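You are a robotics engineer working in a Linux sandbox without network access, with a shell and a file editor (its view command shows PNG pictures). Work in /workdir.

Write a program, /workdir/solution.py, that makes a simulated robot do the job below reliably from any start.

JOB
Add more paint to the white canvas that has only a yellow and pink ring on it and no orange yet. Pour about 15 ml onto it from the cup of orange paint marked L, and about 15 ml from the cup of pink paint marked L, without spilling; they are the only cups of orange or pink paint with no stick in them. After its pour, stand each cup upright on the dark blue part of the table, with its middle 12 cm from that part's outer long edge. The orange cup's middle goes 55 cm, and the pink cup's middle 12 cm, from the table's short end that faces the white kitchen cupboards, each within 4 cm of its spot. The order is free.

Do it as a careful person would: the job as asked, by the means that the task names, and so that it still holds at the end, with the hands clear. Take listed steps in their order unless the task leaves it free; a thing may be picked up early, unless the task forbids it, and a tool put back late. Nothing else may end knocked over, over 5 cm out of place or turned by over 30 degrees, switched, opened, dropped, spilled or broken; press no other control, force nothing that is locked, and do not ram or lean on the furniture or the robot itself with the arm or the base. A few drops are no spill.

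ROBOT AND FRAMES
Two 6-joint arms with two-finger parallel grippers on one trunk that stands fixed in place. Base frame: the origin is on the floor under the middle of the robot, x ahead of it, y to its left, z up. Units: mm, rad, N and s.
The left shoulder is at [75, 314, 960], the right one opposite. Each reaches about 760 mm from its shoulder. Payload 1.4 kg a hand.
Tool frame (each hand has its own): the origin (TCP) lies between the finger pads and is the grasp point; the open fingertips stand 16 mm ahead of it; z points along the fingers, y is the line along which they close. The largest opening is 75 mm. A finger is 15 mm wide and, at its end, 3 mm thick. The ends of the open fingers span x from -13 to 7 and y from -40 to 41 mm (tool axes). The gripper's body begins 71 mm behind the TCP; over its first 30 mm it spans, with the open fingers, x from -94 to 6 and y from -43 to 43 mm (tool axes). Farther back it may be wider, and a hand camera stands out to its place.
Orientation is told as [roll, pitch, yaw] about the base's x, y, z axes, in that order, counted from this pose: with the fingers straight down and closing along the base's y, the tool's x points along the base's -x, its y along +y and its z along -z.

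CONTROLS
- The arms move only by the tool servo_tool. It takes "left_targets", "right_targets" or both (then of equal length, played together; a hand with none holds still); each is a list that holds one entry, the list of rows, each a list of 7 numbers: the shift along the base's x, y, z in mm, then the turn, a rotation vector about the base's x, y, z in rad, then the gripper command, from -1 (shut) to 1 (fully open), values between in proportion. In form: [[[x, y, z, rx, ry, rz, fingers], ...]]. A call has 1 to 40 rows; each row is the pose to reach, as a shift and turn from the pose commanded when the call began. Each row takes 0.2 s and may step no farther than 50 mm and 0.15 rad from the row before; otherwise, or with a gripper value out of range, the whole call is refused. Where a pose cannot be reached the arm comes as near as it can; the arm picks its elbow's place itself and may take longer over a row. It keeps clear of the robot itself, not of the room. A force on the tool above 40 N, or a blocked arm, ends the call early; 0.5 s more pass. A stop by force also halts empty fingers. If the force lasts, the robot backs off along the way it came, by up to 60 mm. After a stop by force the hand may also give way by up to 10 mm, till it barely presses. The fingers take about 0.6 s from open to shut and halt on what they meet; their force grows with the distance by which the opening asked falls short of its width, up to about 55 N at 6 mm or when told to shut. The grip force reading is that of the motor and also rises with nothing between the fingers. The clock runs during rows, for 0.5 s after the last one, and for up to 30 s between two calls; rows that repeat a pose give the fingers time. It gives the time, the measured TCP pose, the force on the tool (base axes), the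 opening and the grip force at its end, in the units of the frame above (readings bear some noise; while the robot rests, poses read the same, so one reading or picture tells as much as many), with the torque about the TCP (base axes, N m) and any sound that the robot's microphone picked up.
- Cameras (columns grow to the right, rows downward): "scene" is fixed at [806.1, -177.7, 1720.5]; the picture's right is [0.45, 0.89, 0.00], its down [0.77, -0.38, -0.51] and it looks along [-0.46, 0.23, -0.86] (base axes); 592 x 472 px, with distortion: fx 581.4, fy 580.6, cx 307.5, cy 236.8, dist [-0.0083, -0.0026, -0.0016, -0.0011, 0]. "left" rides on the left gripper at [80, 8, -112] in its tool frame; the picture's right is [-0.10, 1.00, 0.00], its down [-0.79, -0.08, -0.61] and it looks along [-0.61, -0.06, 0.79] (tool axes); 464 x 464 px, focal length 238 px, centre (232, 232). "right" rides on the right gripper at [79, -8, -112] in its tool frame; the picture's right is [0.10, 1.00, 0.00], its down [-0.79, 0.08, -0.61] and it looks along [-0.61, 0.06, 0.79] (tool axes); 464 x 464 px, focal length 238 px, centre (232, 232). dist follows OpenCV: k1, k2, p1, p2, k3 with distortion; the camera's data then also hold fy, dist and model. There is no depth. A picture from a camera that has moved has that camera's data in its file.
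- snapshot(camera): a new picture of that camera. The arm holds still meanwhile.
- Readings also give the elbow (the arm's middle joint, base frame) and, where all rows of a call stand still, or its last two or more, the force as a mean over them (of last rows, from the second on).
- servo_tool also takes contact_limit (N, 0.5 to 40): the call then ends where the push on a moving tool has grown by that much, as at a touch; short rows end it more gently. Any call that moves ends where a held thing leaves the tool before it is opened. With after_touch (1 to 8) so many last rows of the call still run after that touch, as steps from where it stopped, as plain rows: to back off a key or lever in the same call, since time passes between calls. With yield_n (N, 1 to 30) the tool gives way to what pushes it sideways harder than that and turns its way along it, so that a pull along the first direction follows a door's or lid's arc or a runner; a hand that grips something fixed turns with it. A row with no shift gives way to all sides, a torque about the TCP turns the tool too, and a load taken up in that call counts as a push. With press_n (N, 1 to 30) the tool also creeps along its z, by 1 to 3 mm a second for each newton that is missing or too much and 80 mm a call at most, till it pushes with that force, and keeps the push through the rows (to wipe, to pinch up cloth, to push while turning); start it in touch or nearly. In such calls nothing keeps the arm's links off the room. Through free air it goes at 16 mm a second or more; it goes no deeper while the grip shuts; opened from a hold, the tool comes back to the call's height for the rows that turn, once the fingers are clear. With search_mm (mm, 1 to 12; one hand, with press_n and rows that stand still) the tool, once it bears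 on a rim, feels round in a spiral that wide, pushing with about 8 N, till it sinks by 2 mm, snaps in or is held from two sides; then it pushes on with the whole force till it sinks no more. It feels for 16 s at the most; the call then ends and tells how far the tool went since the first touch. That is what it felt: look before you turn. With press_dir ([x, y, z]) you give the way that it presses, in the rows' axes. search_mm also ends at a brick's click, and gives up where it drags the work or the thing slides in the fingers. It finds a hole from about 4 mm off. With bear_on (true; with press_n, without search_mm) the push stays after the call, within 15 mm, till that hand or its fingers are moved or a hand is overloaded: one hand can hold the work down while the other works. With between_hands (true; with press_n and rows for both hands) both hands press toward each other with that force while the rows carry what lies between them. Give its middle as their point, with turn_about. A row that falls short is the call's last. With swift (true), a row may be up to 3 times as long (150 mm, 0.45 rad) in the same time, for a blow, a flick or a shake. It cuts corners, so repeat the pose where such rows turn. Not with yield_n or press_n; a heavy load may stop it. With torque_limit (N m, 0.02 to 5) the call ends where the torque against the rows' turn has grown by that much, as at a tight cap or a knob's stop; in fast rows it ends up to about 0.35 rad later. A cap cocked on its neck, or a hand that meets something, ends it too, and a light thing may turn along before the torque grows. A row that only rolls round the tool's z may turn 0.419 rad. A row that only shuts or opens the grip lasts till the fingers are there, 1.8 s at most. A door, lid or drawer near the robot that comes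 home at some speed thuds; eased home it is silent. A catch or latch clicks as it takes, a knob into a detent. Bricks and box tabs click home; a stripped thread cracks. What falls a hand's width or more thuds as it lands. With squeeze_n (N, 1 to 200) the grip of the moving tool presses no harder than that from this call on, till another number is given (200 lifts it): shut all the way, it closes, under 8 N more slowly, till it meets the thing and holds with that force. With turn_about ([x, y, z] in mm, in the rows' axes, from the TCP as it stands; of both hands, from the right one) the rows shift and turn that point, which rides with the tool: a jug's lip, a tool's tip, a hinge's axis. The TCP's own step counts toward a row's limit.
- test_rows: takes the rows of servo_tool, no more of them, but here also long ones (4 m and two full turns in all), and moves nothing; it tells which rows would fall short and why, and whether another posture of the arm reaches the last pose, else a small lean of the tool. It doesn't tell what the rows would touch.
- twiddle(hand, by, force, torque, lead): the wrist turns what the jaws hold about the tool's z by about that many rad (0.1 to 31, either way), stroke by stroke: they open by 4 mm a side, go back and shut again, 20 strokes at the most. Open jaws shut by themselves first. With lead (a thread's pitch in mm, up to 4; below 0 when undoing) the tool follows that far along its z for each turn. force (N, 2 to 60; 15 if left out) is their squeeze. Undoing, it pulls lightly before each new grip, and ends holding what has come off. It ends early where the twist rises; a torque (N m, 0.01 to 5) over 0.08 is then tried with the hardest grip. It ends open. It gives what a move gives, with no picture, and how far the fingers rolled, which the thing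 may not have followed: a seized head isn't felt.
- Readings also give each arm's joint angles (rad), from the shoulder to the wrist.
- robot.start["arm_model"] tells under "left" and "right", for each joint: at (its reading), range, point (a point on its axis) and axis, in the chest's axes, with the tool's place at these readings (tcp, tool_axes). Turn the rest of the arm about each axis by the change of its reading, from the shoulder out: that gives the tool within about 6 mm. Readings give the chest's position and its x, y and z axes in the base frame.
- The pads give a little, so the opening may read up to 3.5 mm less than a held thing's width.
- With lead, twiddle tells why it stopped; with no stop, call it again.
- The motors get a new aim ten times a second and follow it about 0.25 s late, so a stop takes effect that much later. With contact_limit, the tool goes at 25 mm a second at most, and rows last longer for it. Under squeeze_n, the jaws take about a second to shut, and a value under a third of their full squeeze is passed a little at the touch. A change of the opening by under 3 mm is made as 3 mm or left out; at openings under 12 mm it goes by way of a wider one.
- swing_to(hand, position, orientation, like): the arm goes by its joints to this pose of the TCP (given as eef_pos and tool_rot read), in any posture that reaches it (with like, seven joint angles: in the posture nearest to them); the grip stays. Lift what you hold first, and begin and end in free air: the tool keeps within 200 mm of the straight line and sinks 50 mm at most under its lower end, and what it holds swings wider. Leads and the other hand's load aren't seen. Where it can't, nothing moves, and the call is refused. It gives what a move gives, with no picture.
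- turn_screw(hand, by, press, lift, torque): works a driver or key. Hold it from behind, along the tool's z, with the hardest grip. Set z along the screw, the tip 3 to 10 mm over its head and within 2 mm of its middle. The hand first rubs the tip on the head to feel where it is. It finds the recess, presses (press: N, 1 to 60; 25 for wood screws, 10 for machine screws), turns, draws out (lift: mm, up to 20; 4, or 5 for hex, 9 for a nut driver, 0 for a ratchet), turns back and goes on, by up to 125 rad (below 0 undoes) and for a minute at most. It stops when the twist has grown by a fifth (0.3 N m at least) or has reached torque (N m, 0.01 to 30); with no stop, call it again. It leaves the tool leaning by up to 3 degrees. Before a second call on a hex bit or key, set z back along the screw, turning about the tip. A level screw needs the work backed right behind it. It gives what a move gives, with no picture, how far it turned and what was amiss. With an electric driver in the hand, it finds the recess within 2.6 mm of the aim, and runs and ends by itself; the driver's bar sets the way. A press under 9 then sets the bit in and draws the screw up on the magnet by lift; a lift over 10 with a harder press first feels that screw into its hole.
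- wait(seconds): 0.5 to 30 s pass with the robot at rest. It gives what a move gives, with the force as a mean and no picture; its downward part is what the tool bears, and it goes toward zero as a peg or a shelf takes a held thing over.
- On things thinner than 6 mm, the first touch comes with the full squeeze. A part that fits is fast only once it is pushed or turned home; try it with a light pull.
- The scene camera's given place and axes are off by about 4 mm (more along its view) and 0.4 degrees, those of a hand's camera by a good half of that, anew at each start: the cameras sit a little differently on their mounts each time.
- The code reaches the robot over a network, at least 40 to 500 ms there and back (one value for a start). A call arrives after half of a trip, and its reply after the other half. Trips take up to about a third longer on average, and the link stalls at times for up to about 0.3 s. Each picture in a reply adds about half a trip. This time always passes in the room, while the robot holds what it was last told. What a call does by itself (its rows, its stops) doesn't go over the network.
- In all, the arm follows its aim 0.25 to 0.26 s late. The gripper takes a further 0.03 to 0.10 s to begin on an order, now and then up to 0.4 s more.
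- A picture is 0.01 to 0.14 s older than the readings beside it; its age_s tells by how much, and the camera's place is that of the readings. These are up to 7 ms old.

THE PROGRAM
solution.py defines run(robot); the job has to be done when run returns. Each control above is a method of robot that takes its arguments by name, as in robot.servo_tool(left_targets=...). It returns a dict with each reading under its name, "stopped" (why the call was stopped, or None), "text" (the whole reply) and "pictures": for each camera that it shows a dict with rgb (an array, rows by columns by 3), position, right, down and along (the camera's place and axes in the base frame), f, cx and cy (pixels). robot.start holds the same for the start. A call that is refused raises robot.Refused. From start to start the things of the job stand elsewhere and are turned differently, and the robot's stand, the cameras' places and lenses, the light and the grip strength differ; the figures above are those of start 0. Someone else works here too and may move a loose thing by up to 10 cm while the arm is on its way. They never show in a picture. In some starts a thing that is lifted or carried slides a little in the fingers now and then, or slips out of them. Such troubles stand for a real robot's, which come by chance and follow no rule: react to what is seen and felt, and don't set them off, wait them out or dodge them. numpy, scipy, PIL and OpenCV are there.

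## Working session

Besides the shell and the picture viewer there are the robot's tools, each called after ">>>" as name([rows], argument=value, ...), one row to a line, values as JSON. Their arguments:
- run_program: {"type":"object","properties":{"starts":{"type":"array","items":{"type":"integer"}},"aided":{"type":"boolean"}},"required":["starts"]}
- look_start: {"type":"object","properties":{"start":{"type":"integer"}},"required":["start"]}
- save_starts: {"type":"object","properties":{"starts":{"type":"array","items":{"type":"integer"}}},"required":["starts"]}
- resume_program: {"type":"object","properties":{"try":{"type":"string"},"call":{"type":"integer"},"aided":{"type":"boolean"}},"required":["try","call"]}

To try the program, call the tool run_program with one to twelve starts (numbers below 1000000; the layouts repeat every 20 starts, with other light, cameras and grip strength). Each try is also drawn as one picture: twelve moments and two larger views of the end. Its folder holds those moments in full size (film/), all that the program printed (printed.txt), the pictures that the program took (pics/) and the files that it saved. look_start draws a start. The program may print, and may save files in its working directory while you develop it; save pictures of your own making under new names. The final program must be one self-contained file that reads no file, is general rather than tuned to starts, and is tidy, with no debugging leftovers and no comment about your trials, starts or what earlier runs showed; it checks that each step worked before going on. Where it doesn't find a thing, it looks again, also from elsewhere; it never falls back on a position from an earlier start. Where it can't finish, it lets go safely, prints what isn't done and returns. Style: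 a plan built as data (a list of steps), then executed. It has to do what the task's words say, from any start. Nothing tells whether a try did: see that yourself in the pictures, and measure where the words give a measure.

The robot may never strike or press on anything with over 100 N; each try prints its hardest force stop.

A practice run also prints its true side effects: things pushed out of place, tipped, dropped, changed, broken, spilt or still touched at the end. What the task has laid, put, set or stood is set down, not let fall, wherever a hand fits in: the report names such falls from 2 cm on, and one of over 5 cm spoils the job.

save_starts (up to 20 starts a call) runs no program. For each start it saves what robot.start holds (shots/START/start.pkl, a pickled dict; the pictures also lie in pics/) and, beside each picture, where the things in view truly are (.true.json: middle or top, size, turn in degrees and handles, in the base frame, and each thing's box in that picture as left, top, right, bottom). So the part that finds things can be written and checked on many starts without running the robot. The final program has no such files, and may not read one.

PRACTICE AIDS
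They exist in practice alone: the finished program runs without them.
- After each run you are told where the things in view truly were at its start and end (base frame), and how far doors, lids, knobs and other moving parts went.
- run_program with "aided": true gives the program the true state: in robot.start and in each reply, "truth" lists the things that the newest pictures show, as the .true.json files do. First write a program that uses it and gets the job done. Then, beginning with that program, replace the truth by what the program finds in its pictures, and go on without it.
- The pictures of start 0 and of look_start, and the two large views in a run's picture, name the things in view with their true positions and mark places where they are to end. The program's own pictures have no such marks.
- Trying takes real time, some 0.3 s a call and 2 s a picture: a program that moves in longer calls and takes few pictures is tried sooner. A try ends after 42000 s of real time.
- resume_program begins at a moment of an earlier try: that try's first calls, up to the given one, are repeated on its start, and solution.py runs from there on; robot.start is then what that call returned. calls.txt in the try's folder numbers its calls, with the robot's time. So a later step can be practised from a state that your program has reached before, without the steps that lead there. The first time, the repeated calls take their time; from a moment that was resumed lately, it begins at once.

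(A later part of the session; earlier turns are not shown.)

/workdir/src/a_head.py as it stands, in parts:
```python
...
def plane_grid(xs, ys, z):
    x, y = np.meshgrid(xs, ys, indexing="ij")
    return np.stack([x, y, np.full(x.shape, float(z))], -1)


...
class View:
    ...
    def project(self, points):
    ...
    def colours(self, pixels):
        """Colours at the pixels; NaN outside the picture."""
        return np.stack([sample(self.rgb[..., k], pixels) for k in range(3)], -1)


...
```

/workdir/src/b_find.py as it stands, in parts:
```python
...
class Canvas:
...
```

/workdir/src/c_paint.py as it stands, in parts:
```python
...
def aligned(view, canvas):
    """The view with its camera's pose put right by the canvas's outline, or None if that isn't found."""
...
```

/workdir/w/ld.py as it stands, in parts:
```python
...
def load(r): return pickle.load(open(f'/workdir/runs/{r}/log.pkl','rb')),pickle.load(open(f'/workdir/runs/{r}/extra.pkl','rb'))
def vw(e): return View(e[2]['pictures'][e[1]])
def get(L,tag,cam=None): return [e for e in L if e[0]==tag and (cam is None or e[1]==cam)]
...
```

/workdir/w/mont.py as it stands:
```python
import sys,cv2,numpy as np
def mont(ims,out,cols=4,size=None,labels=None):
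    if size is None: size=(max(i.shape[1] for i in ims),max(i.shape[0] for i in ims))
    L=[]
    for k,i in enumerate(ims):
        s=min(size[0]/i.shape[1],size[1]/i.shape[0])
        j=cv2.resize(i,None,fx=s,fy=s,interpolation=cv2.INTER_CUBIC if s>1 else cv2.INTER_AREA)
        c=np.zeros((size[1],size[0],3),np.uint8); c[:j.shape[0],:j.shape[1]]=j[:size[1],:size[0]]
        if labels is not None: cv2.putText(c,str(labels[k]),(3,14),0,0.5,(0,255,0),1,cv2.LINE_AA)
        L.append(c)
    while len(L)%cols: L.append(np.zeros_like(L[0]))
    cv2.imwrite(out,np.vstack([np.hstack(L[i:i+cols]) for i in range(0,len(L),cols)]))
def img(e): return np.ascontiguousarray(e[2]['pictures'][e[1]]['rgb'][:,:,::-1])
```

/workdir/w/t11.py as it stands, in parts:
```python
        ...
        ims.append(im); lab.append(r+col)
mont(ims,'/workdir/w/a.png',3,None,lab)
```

```bash
cd /workdir; cat src/c_paint.py src/d_hand.py
```

```text
# ---------------------------------------------------------------- measuring paint

def cup_content(view, rim):
    """Millilitres in a standing cup, from the far edge of the paint's surface."""
    away = unit(np.cross(rim.axis, np.cross(rim.centre - view.position, rim.axis)))
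    t = np.linspace(-0.9, 0.9, 31)[:, None]
    spokes = np.cos(t) * away + np.sin(t) * np.cross(rim.axis, away)
    depths = np.arange(15.0, 66.0, 0.1)[:, None, None]
    red = sample(view.rgb[..., 0], view.project(rim.centre - depths * rim.axis + wall_radius(depths) * spokes))
    rise = np.nan_to_num(np.median(red[24:] - red[:-24], axis=1))
    depth = depths[12 + rise.argmax(), 0, 0]
    top = wall_radius(depth)
    return np.pi * (CUP_HEIGHT - depth) * (top ** 2 + top * FOOT_R + FOOT_R ** 2) / 3000


def aligned(view, canvas):
    """The view with its camera's pose put right by the canvas's outline, or None if that isn't found."""
    points, outward = canvas_outline(canvas, view.position, 30)
    red = view.rgb[..., 0]

    def contrast(inner, outer):
        return np.nan_to_num((inner - outer) / (inner + outer + 10))

    coarse = np.radians(np.arange(-9, 9.1, 0.75))
    spins = np.stack(np.meshgrid(coarse, coarse, coarse[::3]), -1).reshape(-1, 3) @ view.axes
    inner, outer = (sample(red, view.project((points[::3] + band * outward[::3] - view.position) @ turn(spins)
                                             + view.position)) for band in (-8, 8))
    x = np.r_[spins[np.clip(contrast(inner, outer), -0.2, 0.3).mean(1).argmax()], 0, 0, 0]
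    for reach in (10.0, 5.0, 3.0):
        trial = view.moved(x[:3], x[3:])
        pixels = trial.project(points)
        along = trial.project(points + np.cross(UP, outward)) - pixels
        normals = along[:, ::-1] * [1, -1] / np.linalg.norm(along, axis=1, keepdims=True)
        normals *= np.sign(((trial.project(points + outward) - pixels) * normals).sum(1))[:, None]
        offsets = np.arange(-reach - 1.5, reach + 1.6, 0.25)
        profile = sample(red, pixels[:, None] + offsets[:, None] * normals[:, None])
        drop = np.nan_to_num(profile[:, :-12] - profile[:, 12:]) * (contrast(profile[:, :-12], profile[:, 12:]) > 0.15)
        seen = drop.max(1) > 15
        found = pixels + offsets[6 + drop.argmax(1), None] * normals
        fit = least_squares(lambda x: np.r_[((view.moved(x[:3], x[3:]).project(points) - found) * normals).sum(1)[seen],
                                            x[:3] / 0.1, x[3:] / 15], x, loss="cauchy", x_scale=[0.01] * 3 + [3] * 3)
        x = fit.x
    return view.moved(x[:3], x[3:]) if (np.abs(fit.fun[:-6]) < 1.5).sum() > 0.55 * len(points) else None


def paint_map(view, canvas, points):
    """For points on the canvas: hue in degrees, red being 0, and how strong the colour is."""
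    margin = canvas.points(plane_grid(np.linspace(-1, 1, 21), (-0.9, 0.9), 0)[..., :2] * (CANVAS_HALF - 8))
    white = np.nanmedian(view.colours(view.project(margin)).reshape(-1, 3), 0)
    r, g, b = np.moveaxis(view.colours(view.project(points)) / white, -1, 0)
    hue = np.degrees(np.arctan2(np.sqrt(3) * (g - b), 2 * r - g - b))
    return hue, np.hypot(np.sqrt(3) * (g - b), 2 * r - g - b) / (2 * r + 0.2)


@dataclass
class Pool:
    centre: np.ndarray
    area: float = 0.0
    seen: float = 1.0      # share of its edge that the picture shows
    edge: np.ndarray = None


def find_pool(view, canvas, colour, aim, hidden=None):
    """The round pool of fresh paint about the aim; hidden marks the pixels that something covers."""
    def classify(points):
        hue, strength = paint_map(view, canvas, points)
        covered = np.isnan(hue)
        if hidden is not None:
            covered |= np.nan_to_num(sample(hidden, view.project(points))) > 0.1
        own = (hue > 0) & (hue < 45) if colour == "orange" else (hue > -70) & (hue <= 0)
        tinted = (strength > 0.22) & ~covered
        return own & tinted, ~own & tinted, covered

    aim = np.array([aim[0], aim[1], CANVAS_Z + 3])
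    grid = aim + plane_grid(np.arange(-24, 25.0), np.arange(-24, 25.0), 0)
    solid = cv2.erode(classify(grid)[0].astype(np.uint8), np.ones((7, 7), np.uint8)) > 0
    solid &= np.linalg.norm(grid - aim, axis=-1) < 24
    if solid.sum() < 20:
        return Pool(aim)
    centre = grid[solid].mean(0)
    angles, radii = np.arange(72) * np.pi / 36, np.arange(0.25, 80, 0.5)
    spokes = np.array([heading(angle) for angle in angles])
    for _ in range(3):
        own, other, covered = classify(centre + radii[:, None] * spokes[:, None])
        other = np.cumsum(other, 1) > 2
        inner = (radii * (own & ~other)).max(1) + 0.25
        outer = np.where(other.any(1), radii[other.argmax(1)] - 1.25, np.inf)
        sure = outer - inner < 4
        if sure.mean() < 0.4:
            sure = ~(covered & (np.abs(radii - inner[:, None]) < 2)).any(1)
        if sure.sum() < 12:
            return Pool(centre, 0.0, 0.0)
        reach = np.interp(angles, angles[sure], median_filter(inner[sure], 7, mode="wrap"), period=2 * np.pi)
        edge = centre + reach[:, None] * spokes
        centre = centre + (edge - centre).mean(0) * 1.5
    return Pool(centre, np.pi * np.mean(reach ** 2), sure.mean(), edge)


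# ---------------------------------------------------------------- moving a hand

TOOL_DOWN = np.diag([-1.0, 1.0, -1.0])


@dataclass
class Pose:
    position: np.ndarray
    rotation: np.ndarray

    def shifted(self, shift):
        return Pose(self.position + shift, self.rotation)


def reaching(yaw, lean_degrees):
    """The tool's axes with the fingers leaning from straight down toward this heading."""
    return turn(yaw * UP) @ turn([0, -np.radians(lean_degrees), 0]) @ TOOL_DOWN


class Hand:
    def __init__(self, robot, side):
        self.robot, self.side = robot, side
        self.outward = 1.0 if side == "left" else -1.0
        self.pivot = np.array(robot.start["arm_model"][side]["point"][0]) * [1, 1, 0]
        self.fingers = 1.0
        self.note(robot.start)
        eye = np.array(robot.start["pictures"][side]["position"])
        self.eye = self.pose.rotation.T @ (eye - self.pose.position)

    def note(self, reply):
        rotation = Rotation.from_euler("xyz", reply[self.side + "_tool_rot"]).as_matrix() @ TOOL_DOWN
        self.pose = Pose(np.array(reply[self.side + "_eef_pos"], float), rotation)
        self.width = reply[self.side + "_width"]

    def bearing(self, point):
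        return np.arctan2(point[1] - self.pivot[1], point[0] - self.pivot[0])

    def radius(self, point):
        return np.linalg.norm((point - self.pivot)[:2])

    def look(self):
        return View(self.robot.snapshot(camera=self.side)["pictures"][self.side])

    def wait(self, seconds):
        self.note(self.robot.wait(seconds=seconds))

    def play(self, poses, **options):
        """Sends one row for each pose, counted from where the tool is."""
        rows = [[*(pose.position - self.pose.position), *rotvec_of(pose.rotation @ self.pose.rotation.T),
                 self.fingers] for pose in poses]
        reply = self.robot.servo_tool(**{self.side + "_targets": [np.array(rows).tolist()]}, **options)
        self.note(reply)
        if reply["stopped"]:
            raise Failed(f"the {self.side} arm was stopped ({reply['stopped']})")

    def move(self, *waypoints, speed=150.0, turn_rate=0.5, within=25.0):
        """Goes through the waypoints and makes up for what friction leaves short of the last."""
        goal = waypoints[-1]
        for _ in range(3):
            last, poses = self.pose, []
            for waypoint in waypoints:
                shift, spin = waypoint.position - last.position, rotvec_of(waypoint.rotation @ last.rotation.T)
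                count = int(np.ceil(5 * max(np.linalg.norm(shift) / speed, np.linalg.norm(spin) / turn_rate, 0.01)))
                poses += [Pose(last.position + shift * k / count, turn(spin * k / count) @ last.rotation)
                          for k in range(1, count + 1)]
                last = waypoint
            for first in range(0, len(poses), 39):
                part = poses[first:first + 39]
                self.play(part + part[-1:])
            miss = np.linalg.norm(self.pose.position - goal.position)
            if miss < within:
                return
            waypoints = [goal]
        if miss > 25:
            raise Failed(f"the {self.side} arm stays {miss:.0f} mm short of its aim")

    def grip(self, fingers, **options):
        self.fingers = fingers
        self.play([self.pose] * 4, **options)

    def with_eye_at(self, place, yaw, lean_degrees):
        rotation = reaching(yaw, lean_degrees)
        return Pose(place - rotation @ self.eye, rotation)

    def rise(self, height=TABLE_Z + 170):
        """The pose straight above the present one, clear of the cups."""
        return self.pose.shifted(max(height - self.pose.position[2], 0.0) * UP)

    def rest(self):
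        """Draws the arm up and back, out of the scene camera's way."""
        yaw = self.outward * 0.25
        self.move(self.rise(), Pose(self.pivot + 240 * heading(yaw) + (TABLE_Z + 270) * UP, reaching(yaw, 25)))
```

```bash
cd /workdir; cat w/lab_common.py w/lab2.py w/lab4.py w/ld.py w/build.sh
```

```text
# ======== lab
import pickle
np.set_printoptions(precision=1,suppress=True,linewidth=160)
class Spy:
    def __init__(s,r):
        s.r=r; s.start=r.start; s.Refused=r.Refused; s.last=r.start; s.log=[]; s.tag=''; s.extra={}; s.moves=[]
    def snapshot(s,camera):
        r=s.r.snapshot(camera=camera)
        s.log.append((s.tag,camera,r,{k:v for k,v in s.last.items() if k not in('pictures','text','arm_model')})); return r
    def _n(s,r):
        s.last=r; s.moves.append((s.tag,{k:v for k,v in r.items() if k not in('pictures','truth')})); return r
    def servo_tool(s,**k): return s._n(s.r.servo_tool(**k))
    def wait(s,**k): return s._n(s.r.wait(**k))
    def test_rows(s,**k): return s.r.test_rows(**k)
    def save(s):
        pickle.dump(s.log,open('log.pkl','wb')); pickle.dump((s.extra,s.moves),open('extra.pkl','wb'))
def things(r):
    t=r.get('truth',[])
    return t['things'] if isinstance(t,dict) else t
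def near(r,p):
    c=[t for t in things(r) if t['name']=='paint cup' and 'centre' in t]
    return min(c,key=lambda t:np.linalg.norm(np.array(t['centre'])-p)) if c else None
PSI=np.radians(30)
def tipped(hand,hold,lip,bearing,tilt):
    c,a=hold; f=unit(np.cross([0,1,0],a)); f*=np.sign(f[2]); l=f*np.cos(PSI)+np.cross(a,f)*np.sin(PSI)*hand.outward
    t=np.radians(tilt); aw=np.sin(t)*heading(bearing)+np.cos(t)*UP; lw=np.cos(t)*heading(bearing)-np.sin(t)*UP
    R=np.array([lw,np.cross(aw,lw),aw]).T@np.array([l,np.cross(a,l),a])
    return Pose(lip+max(0,70*np.cos(t)-9*np.sin(t))*UP-R@(c+31*l),R)
def cover(view,h,hold):
    c=h.pose.position+h.pose.rotation@hold[0]; a=h.pose.rotation@hold[1]
    pts=np.concatenate([circle(c+8*a,a,RIM_R+9,24),circle(c-77*a,a,FOOT_R+9,24)])
    m=np.zeros(view.white.shape,np.float32); cv2.fillConvexPoly(m,cv2.convexHull(view.project(pts).round().astype(np.int32)),1.0); return m
def ring_middle(view,C):
    g=C.centre+plane_grid(np.arange(-80,81,2.),np.arange(-80,81,2.),0); hue,st=paint_map(view,C,g); m=((hue>-70)&(hue<0)&(st>0.15)).astype(np.float32)
    r=np.hypot(*np.mgrid[-25:26,-25:26])*2.; k=((r>32)&(r<48))-1.0*(r<28); s=cv2.filter2D(m,-1,k.astype(np.float32),borderType=cv2.BORDER_CONSTANT)[28:53,28:53]
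    return g[28:53,28:53][np.unravel_index(s.argmax(),s.shape)]
def run(robot):
    S=Spy(robot)
    try: lab(S)
    finally: S.save()
def pick(S,h,col,V,C):
    R=find_cups(V,col,np.arange(200,800,2.),np.arange(-480,600,2.)); c=min((on_table(V,r) for r in R if C.gap(on_table(V,r))>15),key=lambda p:p[0])
    for k in range(4):
        y=h.bearing(c); f=heading(y); lean=30 if h.radius(c)<560 else 38
        h.move(h.rise(),h.with_eye_at(c-115*f+140*UP,y,lean)); S.tag=col+' look'; W=h.look()
        R=find_cups(W,col,c[0]+np.arange(-130,130,2.),c[1]+np.arange(-130,130,2.),(-10,0,10))
        rim=fit_rim(W,min(R,key=lambda r:np.linalg.norm(r.centre-c)),0.2); d=np.linalg.norm((rim.centre-c)[:2]); c=rim.centre
        if d<25: break
        print('MOVED',d)
    S.extra[col+' rim']=(rim.centre,rim.axis); v0=cup_content(W,rim)
    n=rim.axis; fix=turn(np.cross(UP,n)); Rg=fix@reaching(y,50); f=fix@f
    h.move(Pose(c-25*f+45*n,Rg)); S.tag=col+' pre'; h.look()
    h.move(Pose(c-35*f+10*n,Rg),Pose(c-35*f-21*n,Rg),speed=70,within=3); S.tag=col+' low'; h.look()
    h.move(Pose(c-4*f-21*n,Rg),speed=50,within=3); S.tag=col+' at'; h.look()
    ct=h.pose.rotation.T@(c-h.pose.position); at=h.pose.rotation.T@n
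    ct[1]=0; at[1]=0; hold=(ct,unit(at)); S.extra[col+' hold']=hold
    h.grip(-1,squeeze_n=8); w0=h.width; S.tag=col+' shut'; h.look()
    h.move(h.pose.shifted(55*UP),speed=60); S.tag=col+' lift'; h.look(); print(col,'v0',round(v0,1),'w',w0,h.width)
    return c,hold
def lab(S):
    H={'orange':Hand(S,'left'),'pink':Hand(S,'right')}
    for h in H.values(): h.rest()
    S.tag='survey'; V=View(S.snapshot('scene')['pictures']['scene'])
    sc,T=find_table([V]); C=find_canvas(V); aim=ring_middle(V,C); S.extra['C']=(C.centre,C.yaw); print('table',round(sc,2),T.corner[:2],np.degrees(T.yaw),'aim',C.local(aim))
    rng=np.random.default_rng(int(abs(V.position[0])*10))
    for col,h in H.items():
        o=H['pink' if col=='orange' else 'orange']
        c,hold=pick(S,h,col,V,C)
        if CANVAS:
            y=h.bearing(aim); b0=y+h.outward*PSI; b1=y+h.outward*np.radians(97); lip=aim+10*heading(b1); lip[2]=CANVAS_Z+42
            path=lambda ts:[tipped(h,hold,lip,b0+(b1-b0)*min(t/50,1),t) for t in ts]
            vy=b1+h.outward*np.radians(38); o.move(o.with_eye_at(aim*[1,1,0]-270*heading(vy)+(CANVAS_Z+200)*UP,vy,37))
            S.tag=col+' ref'; A=aligned(o.look(),C); S.extra[col+' aim']=aim.copy(); S.extra[col+' b']=b1
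            h.move(*path(range(0,51,10)),speed=100,turn_rate=0.35); S.tag=col+' ready'; h.look()
            th=62; target=rng.uniform(12,18); out=[]; h.move(*path([56,th]),turn_rate=0.15)
            while th<92:
                S.tag=col+' pour'; W=o.look(); t=near(S.log[-1][2],lip); W.axes,W.position=A.axes,A.position
                P=find_pool(W,C,col,aim,cover(W,h,hold)); v=P.area*3.2e-3; out.append(f"{th:.1f}/{t['tilt']}:{v:.1f}({P.seen:.1f})")
                if v>target-0.5: break
                th+=2 if v<0.5 else np.clip((target-v)/3.2,0.7,2.5); h.move(*path([th]),turn_rate=0.1); h.wait(3 if v<0.5 else 5)
            print(' '.join(out)); S.tag=col+' end'; h.look(); S.snapshot('scene')
            h.move(*path([th-10,th-20,45]),turn_rate=0.5); h.wait(3); h.move(path([45])[0].shifted(70*UP)); h.wait(5)
            S.tag=col+' after'; W=o.look(); W.axes,W.position=A.axes,A.position; P=find_pool(W,C,col,aim,cover(W,h,hold)); h.look(); S.snapshot('scene')
            e=P.centre-aim; print('target',round(target,1),'after',round(P.area),round(P.seen,2),'off',np.array([e@heading(b1),e@heading(b1-h.outward*np.pi/2)]),'w',h.width); aim=P.centre
            h.move(*[p.shifted(70*UP) for p in path([30,20,10,0])],speed=100); o.rest()
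        pp=c*[1,1,0]+TABLE_Z*UP; y=h.bearing(pp)
        if h.radius(pp)>540: pp=pp-(h.radius(pp)-540)*heading(y)
        while C.gap(pp)<75: pp[1]+=5*h.outward
        if T.distances(pp)[1]<90: pp[1]+=90-T.distances(pp)[1]
        lip=pp+45*UP+10*heading(y+h.outward*1.6); b0=y+h.outward*PSI; b1=y+h.outward*np.radians(95)
        path=lambda ts:[tipped(h,hold,lip,b0+(b1-b0)*min(t/50,1),t) for t in ts]
        h.move(*path(range(0,51,10)),speed=100,turn_rate=0.35)
        h.move(*path([60,70]),turn_rate=0.2);  h.move(*path([80,90,100,108]),turn_rate=0.05); h.wait(25)
        h.move(*path([100,90,80,70,60,50]),turn_rate=0.4); h.wait(2); h.move(*path([40,30,20,10,0]),speed=100)
        g=T.place(120,120 if col=='pink' else 550); g=g+CUP_HEIGHT*UP
        Rp=reaching(h.bearing(g),50); Rp=turn(np.cross(Rp@hold[1],UP))@Rp; P=Pose(g-Rp@hold[0],Rp)
        h.move(P.shifted(150*UP)); h.wait(10); S.tag=col+' puddle'; S.snapshot('scene'); S.extra[col+' pp']=pp
        h.move(P.shifted(20*UP)); h.move(P.shifted(-3*UP),speed=25,within=3); S.tag=col+' down'; h.look()
        h.grip(1); f=heading(h.bearing(g)); h.move(h.pose.shifted(-35*f+5*UP),speed=50)
        if CANVAS:
            y=h.bearing(aim); h.move(h.rise(),h.with_eye_at(aim*[1,1,0]-170*heading(y)+(CANVAS_Z+245)*UP,y,18)); S.tag=col+' top'; h.look()
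        h.rest(); S.tag=col+' rest'; V=View(S.snapshot('scene')['pictures']['scene'])
PSI=np.radians(30)
def tipped(hand,hold,lip,bearing,tilt):
    c,a=hold; f=unit(np.cross([0,1,0],a)); f*=np.sign(f[2]); l=f*np.cos(PSI)+np.cross(a,f)*np.sin(PSI)*hand.outward
    t=np.radians(tilt); aw=np.sin(t)*heading(bearing)+np.cos(t)*UP; lw=np.cos(t)*heading(bearing)-np.sin(t)*UP
    R=np.array([lw,np.cross(aw,lw),aw]).T@np.array([l,np.cross(a,l),a])
    return Pose(lip+max(0,70*np.cos(t)-9*np.sin(t))*UP-R@(c+31*l),R)
def cover(view,h,hold):
    c=h.pose.position+h.pose.rotation@hold[0]; a=h.pose.rotation@hold[1]
    pts=np.concatenate([circle(c+8*a,a,RIM_R+9,24),circle(c-77*a,a,FOOT_R+9,24)])
    m=np.zeros(view.white.shape,np.float32); cv2.fillConvexPoly(m,cv2.convexHull(view.project(pts).round().astype(np.int32)),1.0); return m
def ring_middle(view,C):
    g=C.centre+plane_grid(np.arange(-80,81,2.),np.arange(-80,81,2.),0); hue,st=paint_map(view,C,g); m=((hue>-70)&(hue<0)&(st>0.15)).astype(np.float32)
    r=np.hypot(*np.mgrid[-25:26,-25:26])*2.; k=((r>32)&(r<48))-1.0*(r<28); s=cv2.filter2D(m,-1,k.astype(np.float32),borderType=cv2.BORDER_CONSTANT)[28:53,28:53]
    return g[28:53,28:53][np.unravel_index(s.argmax(),s.shape)]
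def run(robot):
    S=Spy(robot)
    try: lab(S)
    finally: S.save()
def pick(S,h,col,V,C):
    R=find_cups(V,col,np.arange(200,800,2.),np.arange(-480,600,2.)); c=min((on_table(V,r) for r in R if C.gap(on_table(V,r))>15),key=lambda p:p[0])
    for k in range(4):
        y=h.bearing(c); f=heading(y); lean=30 if h.radius(c)<560 else 38
        if k==0:
            y2=y-h.outward*0.6; h.move(h.rise(),h.with_eye_at(c-120*heading(y2)+138*UP,y2,lean)); S.tag=col+' side'; h.look()
        h.move(h.rise(),h.with_eye_at(c-120*f+138*UP,y,lean)); S.tag=col+' look'; W=h.look()
        R=find_cups(W,col,c[0]+np.arange(-130,130,2.),c[1]+np.arange(-130,130,2.),(-10,0,10))
        rim=fit_rim(W,min(R,key=lambda r:np.linalg.norm(r.centre-c)),0.2); d=np.linalg.norm((rim.centre-c)[:2]); c=rim.centre
        if d<25: break
        print('MOVED',d)
    S.extra[col+' rim']=(rim.centre,rim.axis); v0=cup_content(W,rim)
    n=rim.axis; fix=turn(np.cross(UP,n)); Rg=fix@reaching(y,50); f=fix@f
    h.move(Pose(c-25*f+45*n,Rg),Pose(c-35*f+10*n,Rg),Pose(c-35*f-21*n,Rg),speed=70,within=3); S.tag=col+' low'; h.look()
    h.move(Pose(c-4*f-21*n,Rg),speed=50,within=3); S.tag=col+' at'; h.look()
    ct=h.pose.rotation.T@(c-h.pose.position); at=h.pose.rotation.T@n
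    ct[1]=0; at[1]=0; hold=(ct,unit(at)); S.extra[col+' hold']=hold
    h.grip(-1,squeeze_n=8); w0=h.width; S.tag=col+' shut'; h.look()
    h.move(h.pose.shifted(55*UP),speed=60); S.tag=col+' lift'; h.look(); print(col,'v0',round(v0,1),'w',w0,h.width)
    return c,hold

def tilt_of(h,hold): return np.degrees(angle_between(h.pose.rotation@hold[1],UP))
def spot(h,T,C,avoid):
    g=plane_grid(np.arange(250,650,10.),np.arange(130,480,10.)*h.outward,TABLE_Z).reshape(-1,3)
    def sc(p):
        d=T.distances(p); r=h.radius(p)
        return min(d[0]+10,270-d[0],d[1]+10,C.gap(p),*[np.linalg.norm((p-a)[:2])-40 for a in avoid],75)-0.03*abs(r-450)-0.02*abs(p[1])-100*(r>540 or r<300)
    return max(g,key=sc)
def lab(S):
    H={'orange':Hand(S,'left'),'pink':Hand(S,'right')}
    for h in H.values(): h.rest()
    S.tag='survey'; V=View(S.snapshot('scene')['pictures']['scene'])
    sc,T=find_table([V]); C=find_canvas(V); S.extra['C']=(C.centre,C.yaw); print('table',round(sc,2),T.corner[:2],np.degrees(T.yaw))
    rng=np.random.default_rng(int(abs(V.position[0])*10))
    for col,h in H.items():
        o=H['pink' if col=='orange' else 'orange']; g=T.place(120,120 if col=='pink' else 550)+CUP_HEIGHT*UP
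        c,hold=pick(S,h,col,V,C)
        aim=C.centre if CANVAS else spot(h,T,C,[g]); S.extra[col+' aim']=aim
        y=h.bearing(aim); b0=y+h.outward*PSI; b1=y+h.outward*np.radians(97); lip=aim+4*heading(b1)+42*UP
        path=lambda ts:[tipped(h,hold,lip,b0+(b1-b0)*min(t/50,1),t) for t in ts]
        vy=b1+h.outward*np.radians(45 if CANVAS else -50); o.move(o.with_eye_at(aim-280*heading(vy)+165*UP,vy,38)); S.tag=col+' empty'; o.look()
        if not CANVAS: h.move(h.rise(TABLE_Z+140),path([0])[0].shifted(40*UP))
        h.move(*path(range(0,51,10)),speed=100,turn_rate=0.35); S.tag=col+' ready'; h.look()
        th=62; h.move(*path([56,th]),turn_rate=0.15); rec=[]; stop=rng.uniform(75.5,79); S.tag=col+' pour'
        while th<95:
            o.look(); t=near(S.log[-1][2],lip)
            if CANVAS: S.snapshot('scene')
            rec.append((S.last['time'],tilt_of(h,hold),t['tilt']))
            if rec[-1][1]+np.mean([r[2]-r[1] for r in rec[-5:]])>stop-0.5: break
            th+=1; h.play(path([th])*8)
        h.wait(5); S.tag=col+' end'; h.look(); S.extra[col+' rec']=rec
        h.move(*path([th-12,45]),turn_rate=0.5); h.wait(3); h.move(*[p.shifted(40*UP) for p in path([30,20,10,0])],speed=100); S.tag=col+' after'; o.look(); o.rest()
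        print(f"read {rec[-1][1]:.1f} off {np.mean([r[2]-r[1] for r in rec[-6:]]):.1f} w {h.width} dt {rec[-1][0]-rec[-2][0]:.1f}")
        pp=spot(h,T,C,[g] if CANVAS else [g,aim,aim]); S.extra[col+' pp']=pp; y=h.bearing(pp)
        if CANVAS or np.linalg.norm(pp-aim)>95:
            b0=y+h.outward*PSI; b1=y+h.outward*np.radians(95); lip=pp+45*UP+4*heading(b1)
            h.move(*path(range(0,51,10)),speed=100,turn_rate=0.35)
            h.move(*path([60,70]),turn_rate=0.2);  h.move(*path([80,90,100,108]),turn_rate=0.05); h.wait(25)
            h.move(*path([100,90,80,70,60,50]),turn_rate=0.4); h.wait(2); h.move(*path([40,30,20,10,0]),speed=100)
        Rp=reaching(h.bearing(g),50); Rp=turn(np.cross(Rp@hold[1],UP))@Rp; P=Pose(g-Rp@hold[0],Rp)
        h.move(P.shifted(180*UP)); h.wait(5); S.tag=col+' puddle'; S.snapshot('scene')
        h.move(P.shifted(20*UP)); h.move(P,speed=25,within=3); S.tag=col+' down'; h.look()
        h.grip(1); f=heading(h.bearing(g)); h.move(h.pose.shifted(-35*f+5*UP),speed=50)
        h.rest(); S.tag=col+' rest'; V=View(S.snapshot('scene')['pictures']['scene'])
import sys,pickle,json,glob; sys.path.insert(0,'/workdir/w')
from mont import mont,img
exec(''.join(open(f).read() for f in sorted(glob.glob('/workdir/src/*.py'))))
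np.set_printoptions(precision=1,suppress=True,linewidth=170)
def load(r): return pickle.load(open(f'/workdir/runs/{r}/log.pkl','rb')),pickle.load(open(f'/workdir/runs/{r}/extra.pkl','rb'))
def vw(e): return View(e[2]['pictures'][e[1]])
def get(L,tag,cam=None): return [e for e in L if e[0]==tag and (cam is None or e[1]==cam)]
def things(r):
    t=r.get('truth',[])
    return t['things'] if isinstance(t,dict) else t
def puddle(V,pp,col):
    g=plane_grid(pp[0]+np.arange(-90,90,.5),pp[1]+np.arange(-90,90,.5),802); rgb=np.nan_to_num(V.colours(V.project(g)))
    m=paint_mask(rgb,col,0.45); n,lb,st,_=cv2.connectedComponentsWithStats(m.astype(np.uint8))
    if n<2: return 0,rgb
    k=1+st[1:,4].argmax(); hull=cv2.convexHull(np.argwhere(lb==k)[:,::-1].astype(np.int32)); c=hull[:,0].mean(0); M=cv2.moments(hull); c=np.array([M['m10'],M['m01']])/M['m00']
    r0=np.sqrt(M['m00']/np.pi); R=(rgb[...,0]/255)**1.0; rs=[]
    rr=np.arange(r0-14,r0+14,.25)
    for t in np.arange(0,2*np.pi,np.pi/36):
        p=map_coordinates(R,[c[1]+rr*np.sin(t),c[0]+rr*np.cos(t)],order=1); lo,hi=p[-12:].mean(),p[:20].mean()
        rs.append(rr[0]+0.25*np.clip((p-lo)/(hi-lo),0,1).sum() if hi-lo>0.3 else np.nan)
    rs=np.array(rs)/2; rs[np.abs(rs-np.nanmedian(rs))>5]=np.nan
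    return np.pi*np.nanmean(rs**2),rgb
#!/bin/bash
cd /workdir; cat src/*.py "$@" > solution.py
```

```bash
cd /workdir; cat w/mont.py; cat > w/t17.py <<'E'
from ld import *
run,col=sys.argv[1],sys.argv[2]
L,(X,M)=load(run); C=Canvas(*X['C']); aim=X[col+' aim']; rec=X[col+' rec']
oc='right' if col=='orange' else 'left'
O=get(L,col+' pour',oc); Sx=get(L,col+' pour','scene')
ims=[]
g=aim+plane_grid(np.arange(70,-70,-1.),np.arange(70,-70,-1.),0)
A=aligned(vw(get(L,col+' empty')[0]),C)
for e,s,r in zip(O,Sx,rec):
    W=vw(e); W.axes,W.position=A.axes,A.position
    a=np.nan_to_num(W.colours(W.project(g))).astype(np.uint8); V=vw(s); b=np.nan_to_num(V.colours(V.project(g))).astype(np.uint8)
    im=np.concatenate([a,b],0).copy(); cv2.putText(im,f'{r[1]:.1f}/{r[2]}',(2,12),0,0.42,(0,255,0),1); ims.append(im)
ims=ims[-14:]
while len(ims)%7: ims.append(ims[0]*0)
big=np.concatenate([np.concatenate(ims[i:i+7],1) for i in range(0,len(ims),7)],0)
cv2.imwrite('/workdir/w/a.png',cv2.resize(big[...,::-1],None,fx=1.5,fy=1.5))
E
cd w; python t17.py 011_start8 orange; cp a.png b.png; python t17.py 011_start8 pink
```

```text
import sys,cv2,numpy as np
def mont(ims,out,cols=4,size=None,labels=None):
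    if size is None: size=(max(i.shape[1] for i in ims),max(i.shape[0] for i in ims))
    L=[]
    for k,i in enumerate(ims):
        s=min(size[0]/i.shape[1],size[1]/i.shape[0])
        j=cv2.resize(i,None,fx=s,fy=s,interpolation=cv2.INTER_CUBIC if s>1 else cv2.INTER_AREA)
        c=np.zeros((size[1],size[0],3),np.uint8); c[:j.shape[0],:j.shape[1]]=j[:size[1],:size[0]]
        if labels is not None: cv2.putText(c,str(labels[k]),(3,14),0,0.5,(0,255,0),1,cv2.LINE_AA)
        L.append(c)
    while len(L)%cols: L.append(np.zeros_like(L[0]))
    cv2.imwrite(out,np.vstack([np.hstack(L[i:i+cols]) for i in range(0,len(L),cols)]))
def img(e): return np.ascontiguousarray(e[2]['pictures'][e[1]]['rgb'][:,:,::-1])
```

View /workdir/w/b.png

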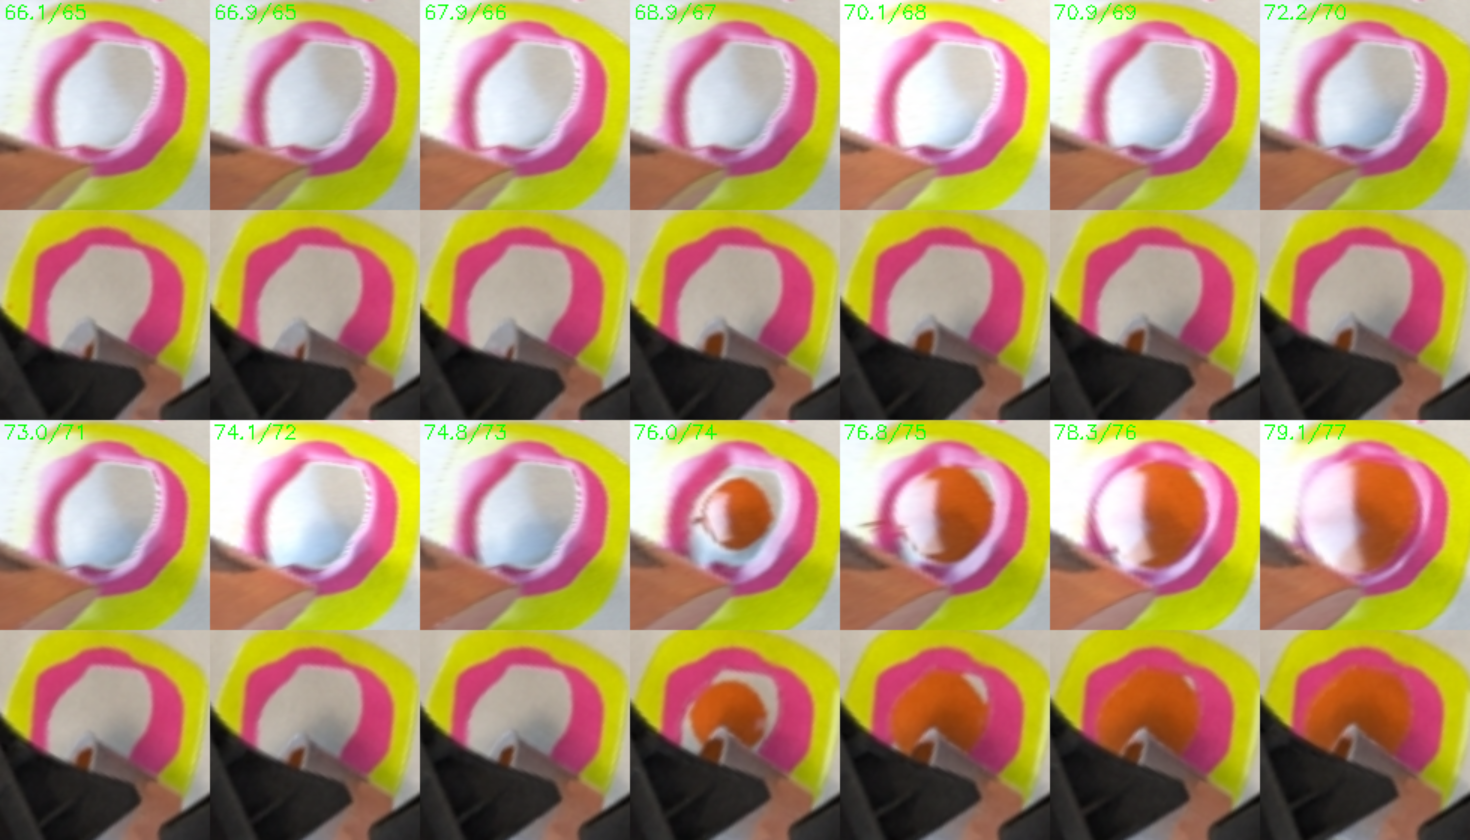

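View /workdir/w/a.png

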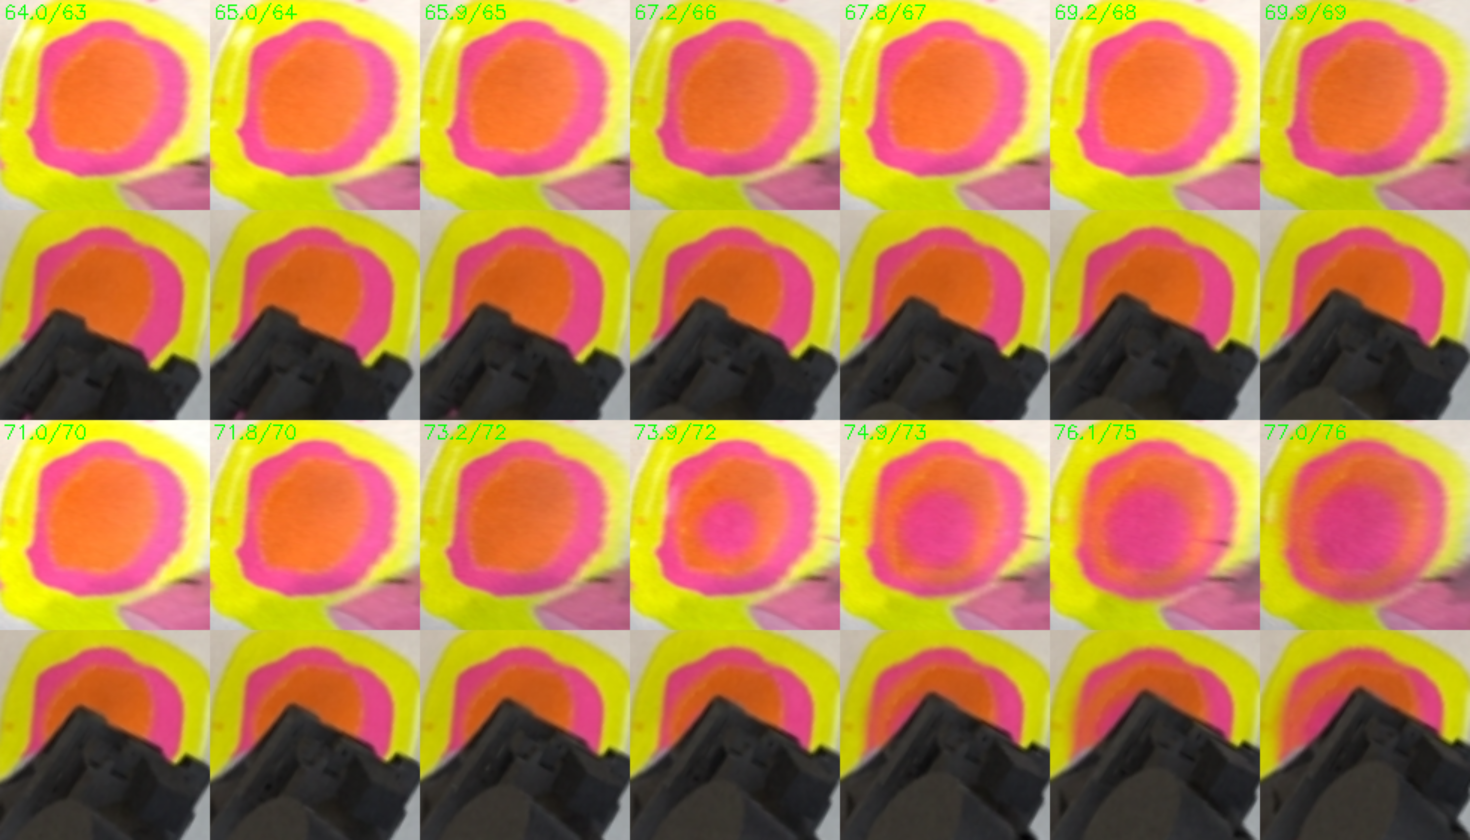

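```bash
cd /workdir/w; python t17.py 011_start9 orange; cp a.png b.png; python t17.py 011_start9 pink; cp a.png c.png; python t17.py 011_start10 orange
```

```text
(no output)
```

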